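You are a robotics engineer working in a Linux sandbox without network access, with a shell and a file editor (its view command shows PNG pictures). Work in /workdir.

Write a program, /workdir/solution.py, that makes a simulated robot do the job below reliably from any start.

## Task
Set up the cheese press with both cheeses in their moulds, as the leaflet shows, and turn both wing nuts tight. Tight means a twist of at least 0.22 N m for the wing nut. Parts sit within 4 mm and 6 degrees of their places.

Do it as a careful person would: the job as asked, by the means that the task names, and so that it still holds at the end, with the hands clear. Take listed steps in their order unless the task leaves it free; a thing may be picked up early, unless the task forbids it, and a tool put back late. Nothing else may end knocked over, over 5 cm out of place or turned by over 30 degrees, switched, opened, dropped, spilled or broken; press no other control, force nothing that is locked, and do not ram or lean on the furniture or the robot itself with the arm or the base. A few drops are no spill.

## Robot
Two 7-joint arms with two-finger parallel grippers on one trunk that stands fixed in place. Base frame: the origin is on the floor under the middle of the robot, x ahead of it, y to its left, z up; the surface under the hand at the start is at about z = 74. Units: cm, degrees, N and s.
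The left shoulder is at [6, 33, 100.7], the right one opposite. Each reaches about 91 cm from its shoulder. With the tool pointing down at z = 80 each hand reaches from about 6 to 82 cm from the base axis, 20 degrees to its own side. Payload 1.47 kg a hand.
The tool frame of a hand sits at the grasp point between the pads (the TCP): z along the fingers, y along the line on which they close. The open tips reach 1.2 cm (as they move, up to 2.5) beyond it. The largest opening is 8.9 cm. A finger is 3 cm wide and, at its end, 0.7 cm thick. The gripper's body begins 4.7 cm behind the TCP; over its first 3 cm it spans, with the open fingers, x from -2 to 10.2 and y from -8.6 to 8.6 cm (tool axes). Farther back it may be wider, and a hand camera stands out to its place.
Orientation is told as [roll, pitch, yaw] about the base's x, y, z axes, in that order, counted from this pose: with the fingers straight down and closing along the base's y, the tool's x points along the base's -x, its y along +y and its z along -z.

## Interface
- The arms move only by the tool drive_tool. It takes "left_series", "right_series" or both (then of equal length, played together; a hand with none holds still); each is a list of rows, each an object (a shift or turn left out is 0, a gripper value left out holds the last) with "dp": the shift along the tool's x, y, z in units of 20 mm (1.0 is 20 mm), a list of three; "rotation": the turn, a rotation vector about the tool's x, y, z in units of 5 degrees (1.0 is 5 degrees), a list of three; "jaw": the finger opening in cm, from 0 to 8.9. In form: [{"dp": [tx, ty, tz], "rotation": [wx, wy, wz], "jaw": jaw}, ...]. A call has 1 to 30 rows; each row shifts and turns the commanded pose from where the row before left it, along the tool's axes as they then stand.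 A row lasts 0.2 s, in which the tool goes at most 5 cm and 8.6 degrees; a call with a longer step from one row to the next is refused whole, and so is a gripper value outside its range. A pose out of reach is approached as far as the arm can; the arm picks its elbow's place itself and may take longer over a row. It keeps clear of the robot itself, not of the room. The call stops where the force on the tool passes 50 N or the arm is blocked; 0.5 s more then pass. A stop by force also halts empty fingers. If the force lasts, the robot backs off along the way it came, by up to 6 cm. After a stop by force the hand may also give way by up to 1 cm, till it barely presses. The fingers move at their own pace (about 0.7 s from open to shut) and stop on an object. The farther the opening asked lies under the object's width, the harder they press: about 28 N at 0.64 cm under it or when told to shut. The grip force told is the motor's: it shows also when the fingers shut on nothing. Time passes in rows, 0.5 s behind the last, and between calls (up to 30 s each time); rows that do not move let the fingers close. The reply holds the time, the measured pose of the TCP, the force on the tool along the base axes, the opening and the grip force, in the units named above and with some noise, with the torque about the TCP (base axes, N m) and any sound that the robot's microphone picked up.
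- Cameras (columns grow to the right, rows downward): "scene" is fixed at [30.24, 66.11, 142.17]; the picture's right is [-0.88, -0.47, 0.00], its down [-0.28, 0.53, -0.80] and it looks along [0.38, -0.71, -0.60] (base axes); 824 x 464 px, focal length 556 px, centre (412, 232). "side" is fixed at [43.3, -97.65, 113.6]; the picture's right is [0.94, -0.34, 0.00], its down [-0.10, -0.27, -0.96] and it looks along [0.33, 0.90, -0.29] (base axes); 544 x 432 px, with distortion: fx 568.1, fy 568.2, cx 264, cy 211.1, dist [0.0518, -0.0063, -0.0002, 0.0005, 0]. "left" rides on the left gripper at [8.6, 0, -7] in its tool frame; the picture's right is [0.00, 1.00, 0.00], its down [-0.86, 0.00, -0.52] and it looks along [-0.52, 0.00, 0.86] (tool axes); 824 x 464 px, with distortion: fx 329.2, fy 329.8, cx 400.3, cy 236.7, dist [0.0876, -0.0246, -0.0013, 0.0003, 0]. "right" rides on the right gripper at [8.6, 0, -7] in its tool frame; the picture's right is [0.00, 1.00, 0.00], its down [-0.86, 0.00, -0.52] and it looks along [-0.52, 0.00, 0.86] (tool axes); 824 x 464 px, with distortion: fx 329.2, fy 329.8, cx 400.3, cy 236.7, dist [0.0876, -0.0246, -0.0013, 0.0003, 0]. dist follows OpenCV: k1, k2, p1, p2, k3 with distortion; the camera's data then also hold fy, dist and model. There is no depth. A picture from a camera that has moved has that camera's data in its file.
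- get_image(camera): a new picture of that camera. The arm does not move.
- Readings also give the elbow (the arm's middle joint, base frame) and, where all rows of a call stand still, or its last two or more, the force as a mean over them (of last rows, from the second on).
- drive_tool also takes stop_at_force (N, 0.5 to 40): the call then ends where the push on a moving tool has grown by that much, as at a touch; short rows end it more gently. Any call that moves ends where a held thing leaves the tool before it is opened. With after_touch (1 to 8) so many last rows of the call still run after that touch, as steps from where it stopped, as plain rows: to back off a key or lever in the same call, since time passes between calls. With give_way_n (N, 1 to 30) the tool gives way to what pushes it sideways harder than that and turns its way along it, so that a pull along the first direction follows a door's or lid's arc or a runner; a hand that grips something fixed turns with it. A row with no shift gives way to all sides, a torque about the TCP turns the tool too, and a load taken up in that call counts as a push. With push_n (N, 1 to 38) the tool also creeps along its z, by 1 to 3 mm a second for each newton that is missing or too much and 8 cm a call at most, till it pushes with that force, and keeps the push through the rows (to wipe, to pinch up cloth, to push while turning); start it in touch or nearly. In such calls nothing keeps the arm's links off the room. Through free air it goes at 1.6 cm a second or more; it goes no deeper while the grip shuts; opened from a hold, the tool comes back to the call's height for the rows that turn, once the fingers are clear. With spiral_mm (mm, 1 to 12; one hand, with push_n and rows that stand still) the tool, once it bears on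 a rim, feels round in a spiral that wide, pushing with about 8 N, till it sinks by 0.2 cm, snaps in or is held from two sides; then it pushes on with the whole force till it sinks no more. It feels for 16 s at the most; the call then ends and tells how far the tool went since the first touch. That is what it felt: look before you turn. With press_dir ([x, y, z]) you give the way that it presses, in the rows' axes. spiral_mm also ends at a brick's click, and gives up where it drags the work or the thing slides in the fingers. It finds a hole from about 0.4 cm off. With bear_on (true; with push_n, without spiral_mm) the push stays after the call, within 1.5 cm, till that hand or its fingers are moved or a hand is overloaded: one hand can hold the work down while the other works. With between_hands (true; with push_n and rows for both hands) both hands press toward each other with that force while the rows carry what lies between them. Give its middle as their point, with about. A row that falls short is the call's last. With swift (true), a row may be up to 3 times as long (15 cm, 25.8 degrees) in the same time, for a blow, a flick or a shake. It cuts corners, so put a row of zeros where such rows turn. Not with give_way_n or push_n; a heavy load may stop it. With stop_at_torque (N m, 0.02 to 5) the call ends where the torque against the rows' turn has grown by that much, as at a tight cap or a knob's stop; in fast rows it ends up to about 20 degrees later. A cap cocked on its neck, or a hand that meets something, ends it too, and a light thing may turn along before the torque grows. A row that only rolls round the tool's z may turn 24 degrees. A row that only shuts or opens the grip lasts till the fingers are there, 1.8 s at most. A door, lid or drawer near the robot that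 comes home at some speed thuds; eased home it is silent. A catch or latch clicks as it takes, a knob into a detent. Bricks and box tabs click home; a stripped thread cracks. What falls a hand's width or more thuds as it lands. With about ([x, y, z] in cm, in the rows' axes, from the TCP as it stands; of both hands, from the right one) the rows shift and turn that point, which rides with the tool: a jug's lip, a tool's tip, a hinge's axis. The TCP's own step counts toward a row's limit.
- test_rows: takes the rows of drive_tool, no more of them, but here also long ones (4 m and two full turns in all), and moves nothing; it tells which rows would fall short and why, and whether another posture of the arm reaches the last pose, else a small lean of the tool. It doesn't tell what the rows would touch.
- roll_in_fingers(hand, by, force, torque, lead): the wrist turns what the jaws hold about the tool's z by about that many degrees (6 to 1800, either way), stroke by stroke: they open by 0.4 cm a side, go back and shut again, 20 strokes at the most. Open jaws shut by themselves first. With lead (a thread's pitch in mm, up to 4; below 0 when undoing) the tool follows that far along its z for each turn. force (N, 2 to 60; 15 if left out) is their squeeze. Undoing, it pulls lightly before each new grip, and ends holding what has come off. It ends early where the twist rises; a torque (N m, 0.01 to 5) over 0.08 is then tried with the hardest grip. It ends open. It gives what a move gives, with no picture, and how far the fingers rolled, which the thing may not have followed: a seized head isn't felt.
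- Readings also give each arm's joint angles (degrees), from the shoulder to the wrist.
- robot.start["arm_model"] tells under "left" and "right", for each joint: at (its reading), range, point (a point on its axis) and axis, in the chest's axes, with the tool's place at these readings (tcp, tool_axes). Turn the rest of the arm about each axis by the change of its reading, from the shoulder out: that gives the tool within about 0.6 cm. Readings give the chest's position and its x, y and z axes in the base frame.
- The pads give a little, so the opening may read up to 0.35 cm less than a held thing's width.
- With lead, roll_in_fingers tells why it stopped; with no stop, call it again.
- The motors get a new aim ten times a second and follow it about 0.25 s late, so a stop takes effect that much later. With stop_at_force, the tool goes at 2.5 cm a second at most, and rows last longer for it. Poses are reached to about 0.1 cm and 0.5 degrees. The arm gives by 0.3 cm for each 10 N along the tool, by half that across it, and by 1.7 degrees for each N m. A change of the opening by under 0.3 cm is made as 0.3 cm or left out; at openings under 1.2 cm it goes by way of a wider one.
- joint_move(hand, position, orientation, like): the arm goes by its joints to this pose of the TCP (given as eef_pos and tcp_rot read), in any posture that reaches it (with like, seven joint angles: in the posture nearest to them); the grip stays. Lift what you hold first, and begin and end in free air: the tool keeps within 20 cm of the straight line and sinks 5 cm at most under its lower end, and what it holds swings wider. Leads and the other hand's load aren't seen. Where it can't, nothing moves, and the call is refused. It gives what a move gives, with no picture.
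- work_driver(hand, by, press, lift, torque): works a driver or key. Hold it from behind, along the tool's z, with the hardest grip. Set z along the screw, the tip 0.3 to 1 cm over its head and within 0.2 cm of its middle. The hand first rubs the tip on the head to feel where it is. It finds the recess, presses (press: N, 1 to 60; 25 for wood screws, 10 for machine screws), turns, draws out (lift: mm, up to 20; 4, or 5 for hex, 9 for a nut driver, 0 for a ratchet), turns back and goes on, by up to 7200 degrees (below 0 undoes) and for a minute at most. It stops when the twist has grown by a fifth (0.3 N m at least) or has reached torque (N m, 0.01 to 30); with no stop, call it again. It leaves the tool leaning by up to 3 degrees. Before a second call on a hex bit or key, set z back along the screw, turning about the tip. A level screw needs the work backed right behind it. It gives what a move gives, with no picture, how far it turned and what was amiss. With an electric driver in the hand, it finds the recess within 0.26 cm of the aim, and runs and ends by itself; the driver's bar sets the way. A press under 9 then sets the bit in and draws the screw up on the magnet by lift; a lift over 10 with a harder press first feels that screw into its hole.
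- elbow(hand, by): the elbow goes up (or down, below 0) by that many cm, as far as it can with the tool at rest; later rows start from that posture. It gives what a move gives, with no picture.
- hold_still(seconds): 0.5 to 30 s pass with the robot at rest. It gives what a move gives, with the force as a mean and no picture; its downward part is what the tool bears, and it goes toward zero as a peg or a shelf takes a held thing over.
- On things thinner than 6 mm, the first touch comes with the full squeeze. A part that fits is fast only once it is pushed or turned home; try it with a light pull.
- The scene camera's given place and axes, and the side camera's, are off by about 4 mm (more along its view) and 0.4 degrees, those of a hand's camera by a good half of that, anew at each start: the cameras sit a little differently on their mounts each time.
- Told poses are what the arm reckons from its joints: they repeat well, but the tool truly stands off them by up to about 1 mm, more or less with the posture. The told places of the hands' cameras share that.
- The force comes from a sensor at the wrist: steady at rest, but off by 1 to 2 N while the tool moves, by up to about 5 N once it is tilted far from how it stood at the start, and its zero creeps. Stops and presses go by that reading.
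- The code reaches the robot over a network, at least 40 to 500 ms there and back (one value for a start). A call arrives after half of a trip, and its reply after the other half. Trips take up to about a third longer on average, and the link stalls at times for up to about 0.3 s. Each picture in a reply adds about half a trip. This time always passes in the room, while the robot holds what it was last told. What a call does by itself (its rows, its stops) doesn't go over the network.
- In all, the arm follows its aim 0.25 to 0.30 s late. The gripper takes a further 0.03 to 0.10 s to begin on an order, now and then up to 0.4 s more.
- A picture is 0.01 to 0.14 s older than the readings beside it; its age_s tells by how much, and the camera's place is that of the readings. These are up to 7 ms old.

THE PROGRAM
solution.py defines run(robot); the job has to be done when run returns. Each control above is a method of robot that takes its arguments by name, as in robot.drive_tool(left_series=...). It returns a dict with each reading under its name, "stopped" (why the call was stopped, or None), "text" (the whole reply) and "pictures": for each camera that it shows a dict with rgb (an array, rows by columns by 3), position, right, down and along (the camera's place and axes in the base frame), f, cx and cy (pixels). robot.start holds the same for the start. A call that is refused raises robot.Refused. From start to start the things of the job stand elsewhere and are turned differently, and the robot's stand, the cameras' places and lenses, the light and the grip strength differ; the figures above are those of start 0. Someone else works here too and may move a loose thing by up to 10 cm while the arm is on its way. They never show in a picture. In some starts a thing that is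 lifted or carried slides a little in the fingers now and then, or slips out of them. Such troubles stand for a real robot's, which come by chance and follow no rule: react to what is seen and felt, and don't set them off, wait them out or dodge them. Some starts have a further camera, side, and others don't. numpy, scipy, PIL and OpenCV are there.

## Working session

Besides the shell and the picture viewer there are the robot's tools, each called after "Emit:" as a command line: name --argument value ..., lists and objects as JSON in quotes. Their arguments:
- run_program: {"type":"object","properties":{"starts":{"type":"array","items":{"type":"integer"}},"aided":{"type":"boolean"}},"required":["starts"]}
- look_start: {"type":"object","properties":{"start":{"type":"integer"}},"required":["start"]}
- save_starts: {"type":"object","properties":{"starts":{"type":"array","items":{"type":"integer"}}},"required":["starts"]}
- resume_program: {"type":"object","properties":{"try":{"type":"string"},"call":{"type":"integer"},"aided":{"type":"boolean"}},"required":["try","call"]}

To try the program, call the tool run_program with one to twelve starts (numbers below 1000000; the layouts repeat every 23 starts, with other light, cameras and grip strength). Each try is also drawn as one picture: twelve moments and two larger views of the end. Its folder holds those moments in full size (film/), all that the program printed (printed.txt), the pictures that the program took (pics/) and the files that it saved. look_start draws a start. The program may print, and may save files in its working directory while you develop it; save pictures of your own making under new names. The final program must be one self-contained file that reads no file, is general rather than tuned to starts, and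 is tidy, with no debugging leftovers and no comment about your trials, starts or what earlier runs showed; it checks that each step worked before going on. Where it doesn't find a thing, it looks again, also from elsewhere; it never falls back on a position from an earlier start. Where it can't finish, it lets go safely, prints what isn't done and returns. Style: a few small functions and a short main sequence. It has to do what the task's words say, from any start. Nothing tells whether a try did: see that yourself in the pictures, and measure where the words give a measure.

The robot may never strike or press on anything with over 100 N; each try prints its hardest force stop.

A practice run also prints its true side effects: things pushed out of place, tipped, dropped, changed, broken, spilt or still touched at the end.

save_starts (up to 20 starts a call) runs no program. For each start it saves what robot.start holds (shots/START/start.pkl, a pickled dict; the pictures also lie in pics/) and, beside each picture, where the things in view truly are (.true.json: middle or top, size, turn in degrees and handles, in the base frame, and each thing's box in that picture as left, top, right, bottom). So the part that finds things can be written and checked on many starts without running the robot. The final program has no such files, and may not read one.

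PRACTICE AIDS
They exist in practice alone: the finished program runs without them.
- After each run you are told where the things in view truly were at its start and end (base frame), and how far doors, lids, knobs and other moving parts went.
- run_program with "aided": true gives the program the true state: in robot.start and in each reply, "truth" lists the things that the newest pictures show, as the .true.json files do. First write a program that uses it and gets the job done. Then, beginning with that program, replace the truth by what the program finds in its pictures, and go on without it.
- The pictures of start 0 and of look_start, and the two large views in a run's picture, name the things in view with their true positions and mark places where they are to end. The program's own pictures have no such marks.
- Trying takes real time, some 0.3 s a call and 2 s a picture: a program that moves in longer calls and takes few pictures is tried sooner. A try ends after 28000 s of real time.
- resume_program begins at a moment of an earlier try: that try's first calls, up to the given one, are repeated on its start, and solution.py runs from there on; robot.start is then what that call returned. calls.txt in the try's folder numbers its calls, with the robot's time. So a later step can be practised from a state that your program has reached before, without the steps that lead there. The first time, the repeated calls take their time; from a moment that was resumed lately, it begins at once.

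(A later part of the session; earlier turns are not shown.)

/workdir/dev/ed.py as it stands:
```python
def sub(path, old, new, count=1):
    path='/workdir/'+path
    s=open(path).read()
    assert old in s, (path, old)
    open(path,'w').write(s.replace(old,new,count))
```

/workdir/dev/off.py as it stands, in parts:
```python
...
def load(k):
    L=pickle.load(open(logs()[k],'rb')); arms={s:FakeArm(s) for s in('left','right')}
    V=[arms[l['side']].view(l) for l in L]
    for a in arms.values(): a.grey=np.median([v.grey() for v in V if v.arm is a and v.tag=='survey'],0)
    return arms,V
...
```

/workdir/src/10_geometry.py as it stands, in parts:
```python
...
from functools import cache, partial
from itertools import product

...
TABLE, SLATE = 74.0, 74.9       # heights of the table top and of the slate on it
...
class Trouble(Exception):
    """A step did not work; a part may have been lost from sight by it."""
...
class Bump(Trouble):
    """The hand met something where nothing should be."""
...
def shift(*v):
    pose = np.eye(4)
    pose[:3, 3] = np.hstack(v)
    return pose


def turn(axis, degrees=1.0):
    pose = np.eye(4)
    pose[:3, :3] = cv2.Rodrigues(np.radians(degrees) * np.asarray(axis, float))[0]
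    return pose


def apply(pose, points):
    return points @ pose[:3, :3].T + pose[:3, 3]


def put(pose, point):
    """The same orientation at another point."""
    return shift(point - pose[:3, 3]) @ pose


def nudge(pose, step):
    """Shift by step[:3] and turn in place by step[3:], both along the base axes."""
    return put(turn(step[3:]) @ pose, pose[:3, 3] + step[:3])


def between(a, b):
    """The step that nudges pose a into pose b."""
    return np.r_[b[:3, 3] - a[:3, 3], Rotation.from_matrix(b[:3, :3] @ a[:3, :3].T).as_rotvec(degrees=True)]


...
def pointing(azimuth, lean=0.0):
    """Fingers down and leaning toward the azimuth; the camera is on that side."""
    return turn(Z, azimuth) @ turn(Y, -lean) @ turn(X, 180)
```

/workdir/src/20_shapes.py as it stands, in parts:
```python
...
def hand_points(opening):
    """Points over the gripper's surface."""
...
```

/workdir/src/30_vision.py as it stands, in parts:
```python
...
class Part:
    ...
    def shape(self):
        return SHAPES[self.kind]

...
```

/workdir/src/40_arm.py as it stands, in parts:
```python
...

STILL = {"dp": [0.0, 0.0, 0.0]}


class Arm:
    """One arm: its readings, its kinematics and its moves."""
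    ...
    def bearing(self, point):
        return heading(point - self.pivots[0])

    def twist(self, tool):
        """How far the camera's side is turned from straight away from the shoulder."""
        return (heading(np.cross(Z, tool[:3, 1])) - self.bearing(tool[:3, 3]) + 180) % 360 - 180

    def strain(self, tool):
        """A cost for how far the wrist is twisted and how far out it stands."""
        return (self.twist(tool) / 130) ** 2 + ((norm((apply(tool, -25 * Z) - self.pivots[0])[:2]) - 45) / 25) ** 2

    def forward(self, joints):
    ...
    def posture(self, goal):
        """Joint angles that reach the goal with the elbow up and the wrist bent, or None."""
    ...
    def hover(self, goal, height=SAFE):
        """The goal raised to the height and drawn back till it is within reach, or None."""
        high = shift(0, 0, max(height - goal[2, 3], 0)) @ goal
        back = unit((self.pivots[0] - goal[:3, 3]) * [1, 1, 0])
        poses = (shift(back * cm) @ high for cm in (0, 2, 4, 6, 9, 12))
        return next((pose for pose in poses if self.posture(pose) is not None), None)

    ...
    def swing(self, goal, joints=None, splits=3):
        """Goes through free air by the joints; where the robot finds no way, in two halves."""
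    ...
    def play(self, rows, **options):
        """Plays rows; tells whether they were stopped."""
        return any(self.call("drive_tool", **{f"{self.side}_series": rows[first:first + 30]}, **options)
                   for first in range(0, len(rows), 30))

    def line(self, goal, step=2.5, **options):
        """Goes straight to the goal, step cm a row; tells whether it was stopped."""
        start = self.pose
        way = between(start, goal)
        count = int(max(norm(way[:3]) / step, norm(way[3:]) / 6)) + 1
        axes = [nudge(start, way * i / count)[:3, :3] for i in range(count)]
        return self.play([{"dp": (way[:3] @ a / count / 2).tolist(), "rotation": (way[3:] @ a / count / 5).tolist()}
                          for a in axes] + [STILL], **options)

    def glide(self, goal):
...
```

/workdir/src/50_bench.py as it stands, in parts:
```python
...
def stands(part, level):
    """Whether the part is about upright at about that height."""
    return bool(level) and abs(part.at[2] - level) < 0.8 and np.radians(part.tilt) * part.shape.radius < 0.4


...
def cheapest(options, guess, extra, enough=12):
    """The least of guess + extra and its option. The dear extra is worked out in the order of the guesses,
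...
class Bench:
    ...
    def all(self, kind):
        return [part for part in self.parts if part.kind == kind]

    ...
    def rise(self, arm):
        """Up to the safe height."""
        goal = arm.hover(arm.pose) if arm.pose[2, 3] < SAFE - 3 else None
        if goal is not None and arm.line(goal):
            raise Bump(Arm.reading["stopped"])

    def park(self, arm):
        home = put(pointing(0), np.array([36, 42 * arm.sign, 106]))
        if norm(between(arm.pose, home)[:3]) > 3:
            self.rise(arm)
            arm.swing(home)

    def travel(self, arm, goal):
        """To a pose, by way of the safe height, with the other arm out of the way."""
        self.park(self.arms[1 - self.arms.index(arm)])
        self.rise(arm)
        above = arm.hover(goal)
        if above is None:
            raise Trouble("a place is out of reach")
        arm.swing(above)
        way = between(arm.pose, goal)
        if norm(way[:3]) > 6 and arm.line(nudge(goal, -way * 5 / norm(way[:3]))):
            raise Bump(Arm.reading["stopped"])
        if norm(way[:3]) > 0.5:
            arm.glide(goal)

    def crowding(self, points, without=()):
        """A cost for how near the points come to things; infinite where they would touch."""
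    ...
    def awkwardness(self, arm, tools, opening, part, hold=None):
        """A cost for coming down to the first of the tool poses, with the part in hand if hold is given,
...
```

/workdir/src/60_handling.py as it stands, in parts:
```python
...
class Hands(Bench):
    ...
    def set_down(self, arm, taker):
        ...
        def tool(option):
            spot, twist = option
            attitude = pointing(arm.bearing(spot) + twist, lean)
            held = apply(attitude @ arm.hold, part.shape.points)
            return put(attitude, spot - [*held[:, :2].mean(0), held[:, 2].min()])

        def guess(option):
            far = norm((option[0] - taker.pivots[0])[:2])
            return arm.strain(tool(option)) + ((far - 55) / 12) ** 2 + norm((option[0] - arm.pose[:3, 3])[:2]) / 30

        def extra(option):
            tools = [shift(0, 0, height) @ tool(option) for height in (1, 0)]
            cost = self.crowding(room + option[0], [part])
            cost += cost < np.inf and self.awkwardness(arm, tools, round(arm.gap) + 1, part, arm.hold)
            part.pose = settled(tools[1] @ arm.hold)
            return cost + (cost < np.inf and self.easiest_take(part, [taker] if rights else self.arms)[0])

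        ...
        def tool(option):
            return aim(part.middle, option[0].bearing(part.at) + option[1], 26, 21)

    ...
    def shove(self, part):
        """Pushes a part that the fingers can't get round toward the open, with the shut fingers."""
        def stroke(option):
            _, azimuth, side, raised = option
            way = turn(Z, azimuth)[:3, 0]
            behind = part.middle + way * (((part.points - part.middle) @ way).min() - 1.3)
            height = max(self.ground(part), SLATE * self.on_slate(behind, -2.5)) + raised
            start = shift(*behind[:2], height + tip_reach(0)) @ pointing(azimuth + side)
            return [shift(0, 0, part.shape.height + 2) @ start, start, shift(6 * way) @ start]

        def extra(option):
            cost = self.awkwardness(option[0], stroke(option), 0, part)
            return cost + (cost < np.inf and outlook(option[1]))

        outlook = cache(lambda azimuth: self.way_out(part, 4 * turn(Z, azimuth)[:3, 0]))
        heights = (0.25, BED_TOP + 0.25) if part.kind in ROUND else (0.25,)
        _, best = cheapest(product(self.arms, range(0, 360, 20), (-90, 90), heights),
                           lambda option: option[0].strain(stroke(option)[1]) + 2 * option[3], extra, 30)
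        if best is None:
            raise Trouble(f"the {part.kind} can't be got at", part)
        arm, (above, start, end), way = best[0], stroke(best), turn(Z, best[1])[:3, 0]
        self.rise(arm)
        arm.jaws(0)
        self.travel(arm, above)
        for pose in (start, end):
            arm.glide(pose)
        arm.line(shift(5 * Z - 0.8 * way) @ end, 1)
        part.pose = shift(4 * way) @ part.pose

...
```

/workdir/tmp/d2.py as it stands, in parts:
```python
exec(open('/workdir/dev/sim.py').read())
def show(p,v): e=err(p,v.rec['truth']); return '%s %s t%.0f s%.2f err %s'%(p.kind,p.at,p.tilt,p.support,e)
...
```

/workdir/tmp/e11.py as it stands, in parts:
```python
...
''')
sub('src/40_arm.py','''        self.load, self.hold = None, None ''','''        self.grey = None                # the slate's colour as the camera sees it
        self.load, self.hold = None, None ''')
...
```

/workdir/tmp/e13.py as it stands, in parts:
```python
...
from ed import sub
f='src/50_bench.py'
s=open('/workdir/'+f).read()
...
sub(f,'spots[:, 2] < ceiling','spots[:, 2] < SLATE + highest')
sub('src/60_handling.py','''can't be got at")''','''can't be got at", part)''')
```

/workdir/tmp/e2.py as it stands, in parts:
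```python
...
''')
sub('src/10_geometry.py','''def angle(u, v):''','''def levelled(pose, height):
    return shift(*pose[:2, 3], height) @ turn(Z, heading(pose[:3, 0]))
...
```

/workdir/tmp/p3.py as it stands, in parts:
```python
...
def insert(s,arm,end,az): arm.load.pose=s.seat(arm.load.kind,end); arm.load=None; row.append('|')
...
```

View /workdir/runs/033_start1004/film.png

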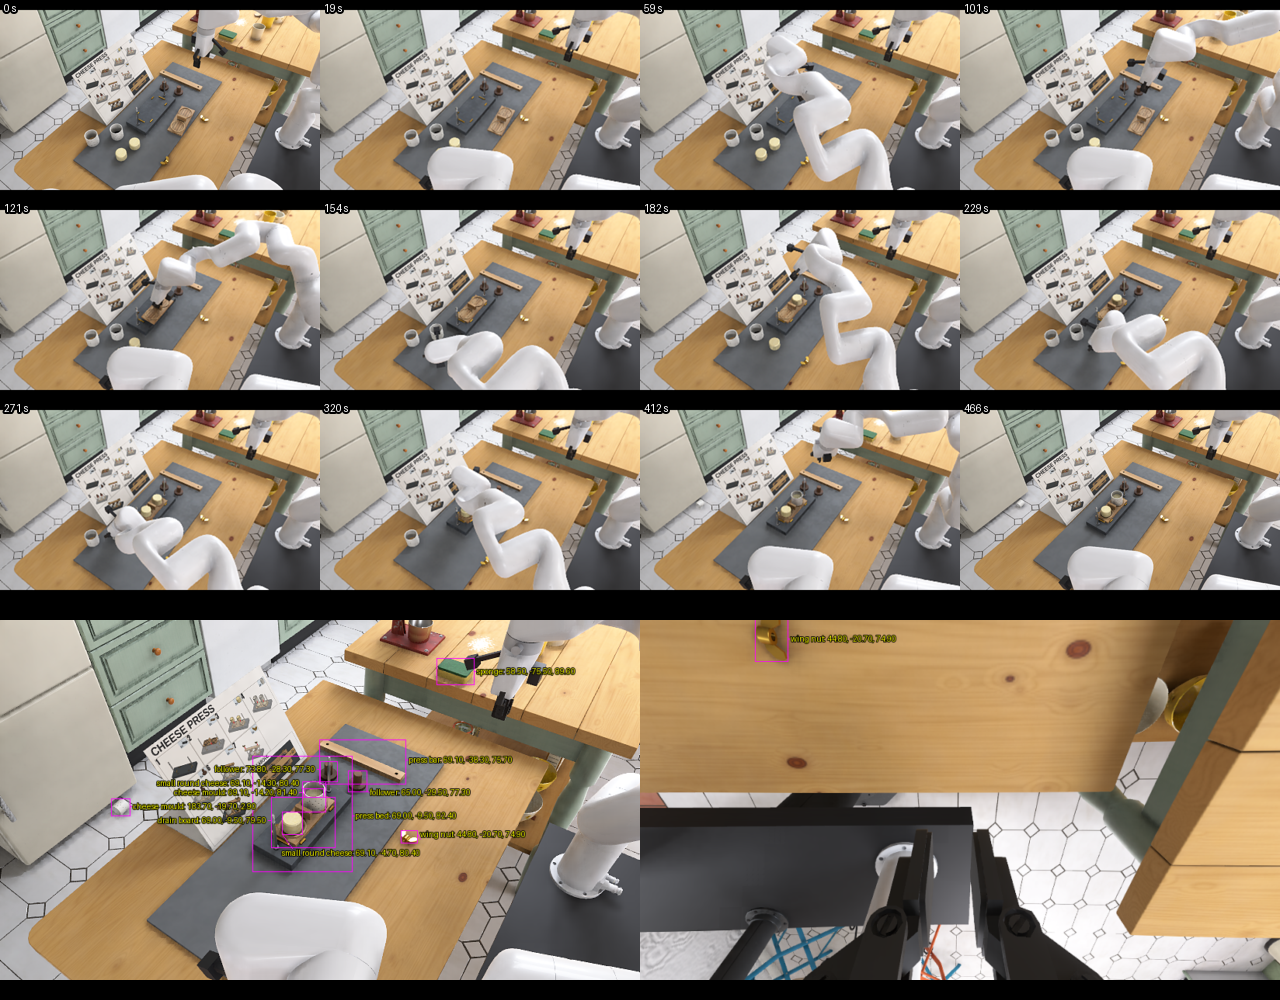

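```bash
cd /workdir; cat > tmp/e1.py <<'E'
import sys; sys.path.insert(0,'/workdir/dev')
from ed import sub
sub('src/10_geometry.py','from itertools import product','from itertools import pairwise, product')
sub('src/40_arm.py','''STILL = {"dp": [0.0, 0.0, 0.0]}
''','''STILL = {"dp": [0.0, 0.0, 0.0]}
PARKED = np.array([36, 42, 106])        # where the left hand waits; the right one opposite
''')
sub('src/40_arm.py','''        """A cost for how far the wrist is twisted and how far out it stands."""
        return (self.twist(tool) / 130) ** 2 + ((norm((apply(tool, -25 * Z) - self.pivots[0])[:2]) - 45) / 25) ** 2
''','''        """A cost for how far the wrist is twisted, how far out it stands and how near the other hand waits."""
        out = norm((apply(tool, -25 * Z) - self.pivots[0])[:2])
        apart = norm(tool[:2, 3] - PARKED[:2] * [1, -self.sign])
        return (self.twist(tool) / 130) ** 2 + ((out - 45) / 25) ** 2 + (max(30 - apart, 0) / 4) ** 2
''')
sub('src/40_arm.py','''    def line(self, goal, step=2.5, **options):
        """Goes straight to the goal, step cm a row; tells whether it was stopped."""
        start = self.pose
        way = between(start, goal)
        count = int(max(norm(way[:3]) / step, norm(way[3:]) / 6)) + 1
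        axes = [nudge(start, way * i / count)[:3, :3] for i in range(count)]
        return self.play([{"dp": (way[:3] @ a / count / 2).tolist(), "rotation": (way[3:] @ a / count / 5).tolist()}
                          for a in axes] + [STILL], **options)
''','''    def follow(self, poses, **options):
        """Goes from the first of the poses through the others, one a row; tells whether it was stopped."""
        steps = [between(a, b).reshape(2, 3) @ a[:3, :3] for a, b in pairwise(poses)]
        return self.play([{"dp": (cm / 2).tolist(), "rotation": (degrees / 5).tolist()} for cm, degrees in steps]
                         + [STILL], **options)

    def line(self, goal, step=2.5, **options):
        """Goes straight to the goal, step cm a row; tells whether it was stopped."""
        start = self.pose
        way = between(start, goal)
        count = int(max(norm(way[:3]) / step, norm(way[3:]) / 6)) + 1
        return self.follow([nudge(start, way * i / count) for i in range(count + 1)], **options)
''')
sub('src/50_bench.py','''        home = put(pointing(0), np.array([36, 42 * arm.sign, 106]))
''','''        home = put(pointing(0), PARKED * [1, arm.sign, 1])
''')
sub('src/50_bench.py','''    def travel(self, arm, goal):
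        """To a pose, by way of the safe height, with the other arm out of the way."""
        self.park(self.arms[1 - self.arms.index(arm)])
        self.rise(arm)
        above = arm.hover(goal)
        if above is None:
            raise Trouble("a place is out of reach")
        arm.swing(above)
        way = between(arm.pose, goal)
''','''    def low_way(self, arm, goal):
        """Poses that carry the held part to above the goal no higher than the things on the way ask for, or None.
        They leave room for the part to sag in the fingers."""
        start, held = arm.pose, apply(arm.hold, arm.load.shape.points)
        sag = (1 + 0.3 * arm.load.shape.radius) * Z
        swivel = np.diff([arm.bearing(pose[:3, 3]) + arm.twist(pose) for pose in (start, goal)])[0]
        way = between(start, put(turn(Z, -swivel) @ goal, goal[:3, 3] + sag))
        shares = np.linspace(0, 1, int(max(norm(way[:3]) / 1.5, (abs(swivel) + norm(way[3:])) / 5)) + 2)
        straight = [nudge(nudge(start, way * k), np.r_[0, 0, 0, swivel * k * Z]) for k in shares]
        clouds = [np.vstack([apply(pose, hand_points(round(arm.gap) + 1)), apply(pose, held), apply(pose, held) - sag])
                  for pose in straight]
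        for height, bow in product((5, 8, 11, 14), (0, 0.2, -0.2, 0.4, -0.4)):
            detours = [bow * np.sin(np.pi * k) * np.cross(Z, way[:3]) + max(SLATE + height - cloud[:, 2].min(), 0) * Z
                       for k, cloud in zip(shares, clouds)]
            path = [shift(detour) @ pose for detour, pose in zip(detours, straight)]
            if (all(self.crowding(cloud + detour, [arm.load]) < 0.1 for cloud, detour in zip(clouds, detours))
                    and all(arm.posture(pose) is not None for pose in path)):
                return path
        return None

    def carry(self, arm, goal):
        """Brings the held part to above the goal by a low way; tells whether it got there."""
        path = self.low_way(arm, goal)
        if path and (arm.line(path[0]) or arm.follow(path)):
            raise Bump(Arm.reading["stopped"])
        return bool(path) and norm(between(arm.pose, path[-1]) / [1, 1, 1, 4, 4, 4]) < 1

    def travel(self, arm, goal):
        """To a pose, with the other arm out of the way: with a load by a low way, else by way of the safe height."""
        self.park(self.arms[1 - self.arms.index(arm)])
        if not (arm.load and self.carry(arm, goal)):
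            self.rise(arm)
            above = arm.hover(goal)
            if above is None:
                raise Trouble("a place is out of reach")
            arm.swing(above)
        way = between(arm.pose, goal)
''')
sub('src/60_handling.py','''            _, azimuth, side, raised = option
            way = turn(Z, azimuth)[:3, 0]
            behind = part.middle + way * (((part.points - part.middle) @ way).min() - 1.3)
''','''            _, azimuth, side, raised, offset = option
            way, across = turn(Z, azimuth)[:3, :2].T
            behind = part.middle + way * (((part.points - part.middle) @ way).min() - 1.3) + across * offset
''')
sub('src/60_handling.py','''        def extra(option):
            cost = self.awkwardness(option[0], stroke(option), 0, part)''','''        def guess(option):
            return option[0].strain(stroke(option)[1]) + 2 * option[3] + 2 * abs(option[4])

        def extra(option):
            cost = self.awkwardness(option[0], stroke(option), 0, part)''')
sub('src/60_handling.py','''        _, best = cheapest(product(self.arms, range(0, 360, 20), (-90, 90), heights),
                           lambda option: option[0].strain(stroke(option)[1]) + 2 * option[3], extra, 30)
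''','''        _, best = cheapest(product(self.arms, range(0, 360, 15), (-90, 90), heights, (0, -1, 1)), guess, extra, 30)
''')
E
python3 tmp/e1.py; awk 'length>120' src/*.py; cat tmp/p3.py; cat tmp/d2.py | head -30
```

```text
exec(open('/workdir/dev/sim.py').read())
STEPS = [("drain board", 0), ("cheese", -1), ("cheese", 1), ("mould", -1), ("mould", 1), ("follower", 1),("follower", -1), ("bar", 0),("wing nut",-1),("wing nut",1)]
# a make-believe robot: poses are simply reached
def go(arm,pose):
    Arm.reading=dict(Arm.reading); Arm.reading[arm.side+'_eef_pos']=pose[:3,3]; Arm.reading[arm.side+'_tcp_rot']=Rotation.from_matrix(pose[:3,:3]@FINGERS_DOWN).as_euler('xyz',degrees=True)
    if arm.load: arm.load.pose=arm.pose@arm.hold
def line(arm,goal,*a,**k): go(arm,goal); return False
Arm.line=line; Arm.swing=line
def jaws(arm,o): Arm.reading=dict(Arm.reading); Arm.reading[arm.side+'_finger_gap']=o
Arm.jaws=jaws
row=[]
def take(s,arm,part,tf):
    t=tf(part); go(arm,t); jaws(arm,width_of(part)); arm.load,arm.hold=part,inv(t)@part.pose; row.append('%s:%s'%(arm.side[0],'pinch%.0f'%heading([-arm.hold[2,2],arm.hold[0,2]]) if lying(part) else '%d/%d'%(angle(t[:3,2],-Z)+.5,arm.twist(t))))
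Hands.take=take; Hands.look_closely=lambda *a:True
Arm.feel=lambda arm,goal,f=3:go(arm,shift(0,0,.2)@goal)
def insert(s,arm,end,az): arm.load.pose=s.seat(arm.load.kind,end); arm.load=None; row.append('|')
Press.insert=insert; Press.start_thread=Press.check_seated=lambda *a:None
_r=Hands.release; Hands.release=lambda s,arm,by:arm.load and (row.append('@%d,%d,tw%d'%(*arm.load.at[:2],arm.twist(arm.pose))),_r(s,arm,by))
_s=Hands.shove; Hands.shove=lambda s,p:(row.append('shove'),_s(s,p))
for k in map(int,sys.argv[1:]):
    p=world(k); row.clear(); t=time.time()
    if k==0:
        Bench.view_over=lambda s,arm,pt,az,lean=30,distance=40:[arm.hover(aim(pt,az,lean,distance)) is not None]
        print([p.overview(a) for a in (0,-6,6)],[p.views_around(np.array([x,y,75.])) for x,y in ((40,0),(40,30),(60,0),(80,30),(33,-20))])
    try:
        for kind,end in STEPS: p.fit_part(kind,end)
    except Trouble as e: row.append('FAIL '+str(e))
    print(k,'%.0fs'%(time.time()-t),' '.join(row).replace(' | ','|'),flush=True)
exec(open('/workdir/dev/sim.py').read())
def show(p,v): e=err(p,v.rec['truth']); return '%s %s t%.0f s%.2f err %s'%(p.kind,p.at,p.tilt,p.support,e)
v,p=view_at('027_start108',120); m=min(p.all('mould'),key=lambda m:norm(m.at[:2]-[72.4,17.1])); p.refit(m,[v],0.9); print(show(m,v))
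v,p=view_at('027_start104',74); m=max(p.all('cheese'),key=lambda m:m.at[0]); print(m.at,p.footing(m)); p.refit(m,[v],0.9); print(show(m,v))
for run,n in (('027_start100',198),('027_start106',251)):
    v,p=view_at(run,n); b=p.one('bar'); b.pose=p.seat('bar',0); p.refit_built_in(b,v); print(show(b,v))
```

```bash
cd /workdir; ls; wc -l src/*.py; ls runs | tail -5; cat dev/mk.py
```

```text
dev
pics
runs
shots
solution.py
src
start0
tmp
   90 src/10_geometry.py
  132 src/20_shapes.py
  237 src/30_vision.py
  149 src/40_arm.py
  364 src/50_bench.py
  237 src/60_handling.py
  278 src/70_press.py
   38 src/90_run.py
 1525 total
033_start303
033_start304
033_start305
033_start306
033_start307
"""mk.py [final] [-v] [ck=path] [x=experiment.py]"""
import sys,glob,base64
a=sys.argv[1:]
s=''.join(open(f).read() for f in sorted(glob.glob('/workdir/src/*.py')))
if 'final' not in a:
    ck=[x[3:] for x in a if x.startswith('ck=')]
    s+='\nVERBOSE=%r\nRESUME=%r\n'%('-v' in a,base64.b64encode(open(ck[0],'rb').read()) if ck else None)
    s+=open('/workdir/dev/tail.py').read()
    for x in a:
        if x.startswith('x='): s+=open(x[2:]).read()
compile(s,'solution.py','exec')
open('/workdir/solution.py','w').write(s)
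```

```bash
cd /workdir; cat src/10_geometry.py src/20_shapes.py
```

```text
"""Sets up the cheese press as the leaflet shows and turns both wing nuts tight.

Units are cm, degrees, N and N m. A pose is a 4 x 4 matrix. A part's origin is the middle of its
underside, its z axis points up through it and its x axis runs along its length.
"""
from dataclasses import dataclass
from functools import cache, partial
from itertools import pairwise, product

import cv2
import numpy as np
from numpy.linalg import inv, norm
from scipy.spatial.transform import Rotation

X, Y, Z = np.eye(3)
TABLE, SLATE = 74.0, 74.9       # heights of the table top and of the slate on it
SAFE = 99.5                     # a TCP this high carries any part over the rods
FINGERS_DOWN = np.diag([-1.0, 1.0, -1.0])       # the tool's axes at roll = pitch = yaw = 0


class Trouble(Exception):
    """A step did not work; a part may have been lost from sight by it."""

    def __init__(self, what, lost=None):
        super().__init__(what)
        self.lost = lost


class Bump(Trouble):
    """The hand met something where nothing should be."""


class Refusal(Trouble):
    """The robot refused a call, and nothing moved."""


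# ---------------------------------------------------------------- geometry

def unit(v):
    return v / norm(v, axis=-1, keepdims=True)


def shift(*v):
    pose = np.eye(4)
    pose[:3, 3] = np.hstack(v)
    return pose


def turn(axis, degrees=1.0):
    pose = np.eye(4)
    pose[:3, :3] = cv2.Rodrigues(np.radians(degrees) * np.asarray(axis, float))[0]
    return pose


def apply(pose, points):
    return points @ pose[:3, :3].T + pose[:3, 3]


def put(pose, point):
    """The same orientation at another point."""
    return shift(point - pose[:3, 3]) @ pose


def nudge(pose, step):
    """Shift by step[:3] and turn in place by step[3:], both along the base axes."""
    return put(turn(step[3:]) @ pose, pose[:3, 3] + step[:3])


def between(a, b):
    """The step that nudges pose a into pose b."""
    return np.r_[b[:3, 3] - a[:3, 3], Rotation.from_matrix(b[:3, :3] @ a[:3, :3].T).as_rotvec(degrees=True)]


def heading(v):
    return np.degrees(np.arctan2(v[1], v[0]))


def levelled(pose, height):
    return shift(*pose[:2, 3], height) @ turn(Z, heading(pose[:3, 0]))


def angle(u, v):
    return np.degrees(np.arctan2(norm(np.cross(u, v)), u @ v))


def pointing(azimuth, lean=0.0):
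    """Fingers down and leaning toward the azimuth; the camera is on that side."""
    return turn(Z, azimuth) @ turn(Y, -lean) @ turn(X, 180)


# ---------------------------------------------------------------- shapes

def circle(radius, z, x=0.0, corners=32):
    a = np.arange(corners) * 2 * np.pi / corners
    return np.c_[x + radius * np.cos(a), radius * np.sin(a), np.full(corners, z)]


def oblong(half_x, half_y, z, x=0.0, y=0.0):
    return np.array([[x + i * half_x, y + j * half_y, z] for i, j in ((1, 1), (-1, 1), (-1, -1), (1, -1))])


class Solid:
    """A convex solid through a stack of outlines. An edge is its two ends and its two faces' normals."""

    def __init__(self, *outlines):
        v = np.array(outlines, float)
        after = np.roll(v, -1, 1)
        self.middle = v.mean((0, 1))
        self.radius = norm(v - self.middle, axis=2).max()
        side = unit(np.cross(after[:-1] - v[:-1], v[1:] - v[:-1]))
        side *= np.sign(((v[:-1] - self.middle) * side).sum(-1, keepdims=True))
        up = unit(np.cross(v[0, 1] - v[0, 0], v[0, 2] - v[0, 1]))
        cap = np.broadcast_to(up * np.sign(up @ (v[-1, 0] - v[0, 0])), v[:1].shape)
        faces = np.concatenate([-cap, side, cap])
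        self.edges = np.concatenate([np.stack([v, after, faces[:-1], faces[1:]], 2),
                                     np.stack([v[:-1], v[1:], np.roll(side, 1, 1), side], 2)]).reshape(-1, 4, 3)
        self.normals = np.vstack([side.reshape(-1, 3), -cap[0, 0], cap[0, 0]])
        self.offsets = (self.normals * np.vstack([v[:-1].reshape(-1, 3), v[0, 0], v[-1, 0]])).sum(1)

    def distance(self, points):
        """How far the nearest point lies outside, at least."""
        points = points[norm(points - self.middle, axis=1) < self.radius + 3]
        return (points @ self.normals.T - self.offsets).max(1).min(initial=3.0)

    def hides(self, eye, points, grow):
        slope = (points - eye) @ self.normals.T
        cut = (self.offsets + grow - self.normals @ eye) / np.where(slope == 0, 1e-9, slope)
        return np.where(slope < 0, cut, 0).max(1) < np.where(slope >= 0, cut, 1).min(1)


def lathe(*profile, x=0.0, corners=32):
    return Solid(*[circle(radius, z, x, corners) for radius, z in profile])


def block(half_x, half_y, low, high, x=0.0, y=0.0):
    return Solid(oblong(half_x, half_y, low, x, y), oblong(half_x, half_y, high, x, y))


def drawn(points, facing=Z, closed=True):
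    """Edges that lie in a face."""
    a = np.array(points, float)
    normal = np.broadcast_to(facing, a.shape)
    return np.stack([a, np.roll(a, -1, 0), normal, normal], 1)[:None if closed else -1]


class Shape:
    """Solids, rims in their faces and dark lines on them, sampled along all edges. Few samples on long edges
    keep a shape from being found along just any straight line."""

    def __init__(self, solids, rims=(), lines=(), spacing=0.3, most=100):
        self.solids = solids
        edges = np.concatenate([s.edges for s in solids] + list(rims) + list(lines))
        counts = np.round(norm(edges[:, 1] - edges[:, 0], axis=1) / spacing).clip(1, most).astype(int)
        index = np.repeat(np.arange(len(edges)), counts)
        start, end, self.face_a, self.face_b = edges[index].transpose(1, 0, 2)
        self.points = start + (end - start) * np.concatenate([(np.arange(n) + 0.5) / n for n in counts])[:, None]
        self.tangents = unit(end - start)
        self.dark = index >= len(edges) - sum(map(len, lines))
        bend = (self.face_a * self.face_b).sum(1)
        self.sharp = (bend < 0.5) | (bend > 0.999999)
        self.radius, self.height = norm(self.points[:, :2], axis=1).max(), self.points[:, 2].max()

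    def hides(self, eye, points, grow):
        return np.any([s.hides(eye, points, grow) for s in self.solids], 0)

    def seen_from(self, eye):
        """Indices of the samples that show as edges."""
        a, b = (((eye - self.points) * face).sum(1) > 0 for face in (self.face_a, self.face_b))
        index = np.flatnonzero((a != b) | (a & b & self.sharp))
        return index[~self.hides(eye, self.points[index], -0.02)]


BOTH = (-1, 1)
BED_TOP, BOARD_TOP, ROD_TOP, ROD_X, RING_X = 2.7, 1.0, 15.1, 11.6, 4.8
WING = np.array([[0.8, 0.25], [1.45, 0.4], [2.2, 1.25], [2.3, 2.05], [2.0, 2.4], [1.35, 2.3], [0.8, 1.3]])
SHAPES = {
    "slate": Shape([block(42, 17, 0, 0.9)], spacing=1.0),
    "leaflet": Shape([Solid(oblong(23, 0.2, 0, y=-17.7), oblong(23, 0.2, 27, y=-32.5))], spacing=1.0),
    "bed": Shape([block(13.7, 6, 0, BED_TOP)]
                 + [block(0.3, 2, BED_TOP, 3.2, i * 9.19) for i in BOTH]
                 + [block(1, 0.3, BED_TOP, 3.2, i * 6.5, j * 4.19) for i in BOTH for j in BOTH]
                 + [lathe((0.4, BED_TOP), (0.4, 14.95), (0.28, ROD_TOP), x=i * ROD_X, corners=16) for i in BOTH]),
    "drain board": Shape([block(8.8, 3.8, 0, BOARD_TOP), block(0.6, 2.4, BOARD_TOP, 3.8)],
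                         [drawn(circle(r, 1.6, i * RING_X)) for i in BOTH for r in (3.52, 3.0)],
                         [drawn([[i * RING_X + k * half, j * y, BOARD_TOP] for k in BOTH], closed=False)
                          for i in BOTH for j in BOTH for y, half in ((0.6, 2.4), (1.8, 1.9))]),
    "cheese": Shape([lathe((2.15, 0), (2.49, 0.3), (2.49, 3.3), (2.15, 3.6))]),
    "mould": Shape([lathe((2.9, 0), (2.9, 5.6))], [drawn(circle(2.55, 5.6)), drawn(circle(2.55, 0), -Z)]),
    "follower": Shape([lathe((2.3, 0), (2.5, 0.2), (2.5, 1.2)), lathe((1.2, 1.2), (1.2, 4.8))]),
    "bar": Shape([block(13.6, 1.6, 0, 1.6)], [drawn(circle(0.48, 1.6, i * ROD_X, 16)) for i in BOTH], most=18),
    "wing nut": Shape([lathe((0.9, 0), (0.9, 1.3), corners=24)]
                      + [Solid(*[np.insert(WING * [i, 1], 1, j * 0.25, 1) for j in BOTH]) for i in BOTH],
                      [drawn(circle(0.42, 0, corners=12), -Z), drawn(circle(0.42, 1.3, corners=12))], spacing=0.15),
}


def tip_reach(opening):
    """How far the fingertips stand beyond the TCP."""
    return np.sqrt(5.5 ** 2 - (opening / 2 - 0.9) ** 2) - 3.0


def hand_boxes(opening):
    """The gripper in its tool frame, as (low corner, high corner)."""
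    y, tip = opening / 2, tip_reach(opening)
    side = [((-1.5, y, tip - 1), (1.5, y + 0.65, tip)), ((-1.5, y, tip - 4.2), (1.5, y + 1.3, tip - 1)),
            ((-1.4, y, tip - 6.2), (1.4, y + 2.6, tip - 4.2)), ((-0.7, y, -8.5), (0.7, 5.4 + 0.74 * y, tip - 5.8))]
    return side + [((a[0], -b[1], a[2]), (b[0], -a[1], b[2])) for a, b in side] + [
        ((-2.6, -5.1, -8), (2.6, 5.1, -4.7)), ((-3.7, -5.1, -15.5), (3.7, 5.1, -8)),
        ((-5.7, -1.6, -12.2), (-3.5, 1.6, -8.2)), ((7.3, -1.3, -10.2), (10.6, 1.3, -6.5)),
        ((3.3, -1.3, -13), (9, 1.3, -10)), ((-4.3, -4.3, -25), (4.3, 4.3, -15.5))]


@cache
def hand_points(opening):
    """Points over the gripper's surface."""
    points = []
    for low, high in hand_boxes(opening):
        grid = np.stack(np.meshgrid(*[np.linspace(a, b, int((b - a) / 0.7) + 2) for a, b in zip(low, high)]), -1)
        points.append(grid[((grid == low) | (grid == high)).any(-1)])
    return np.vstack(points)
```

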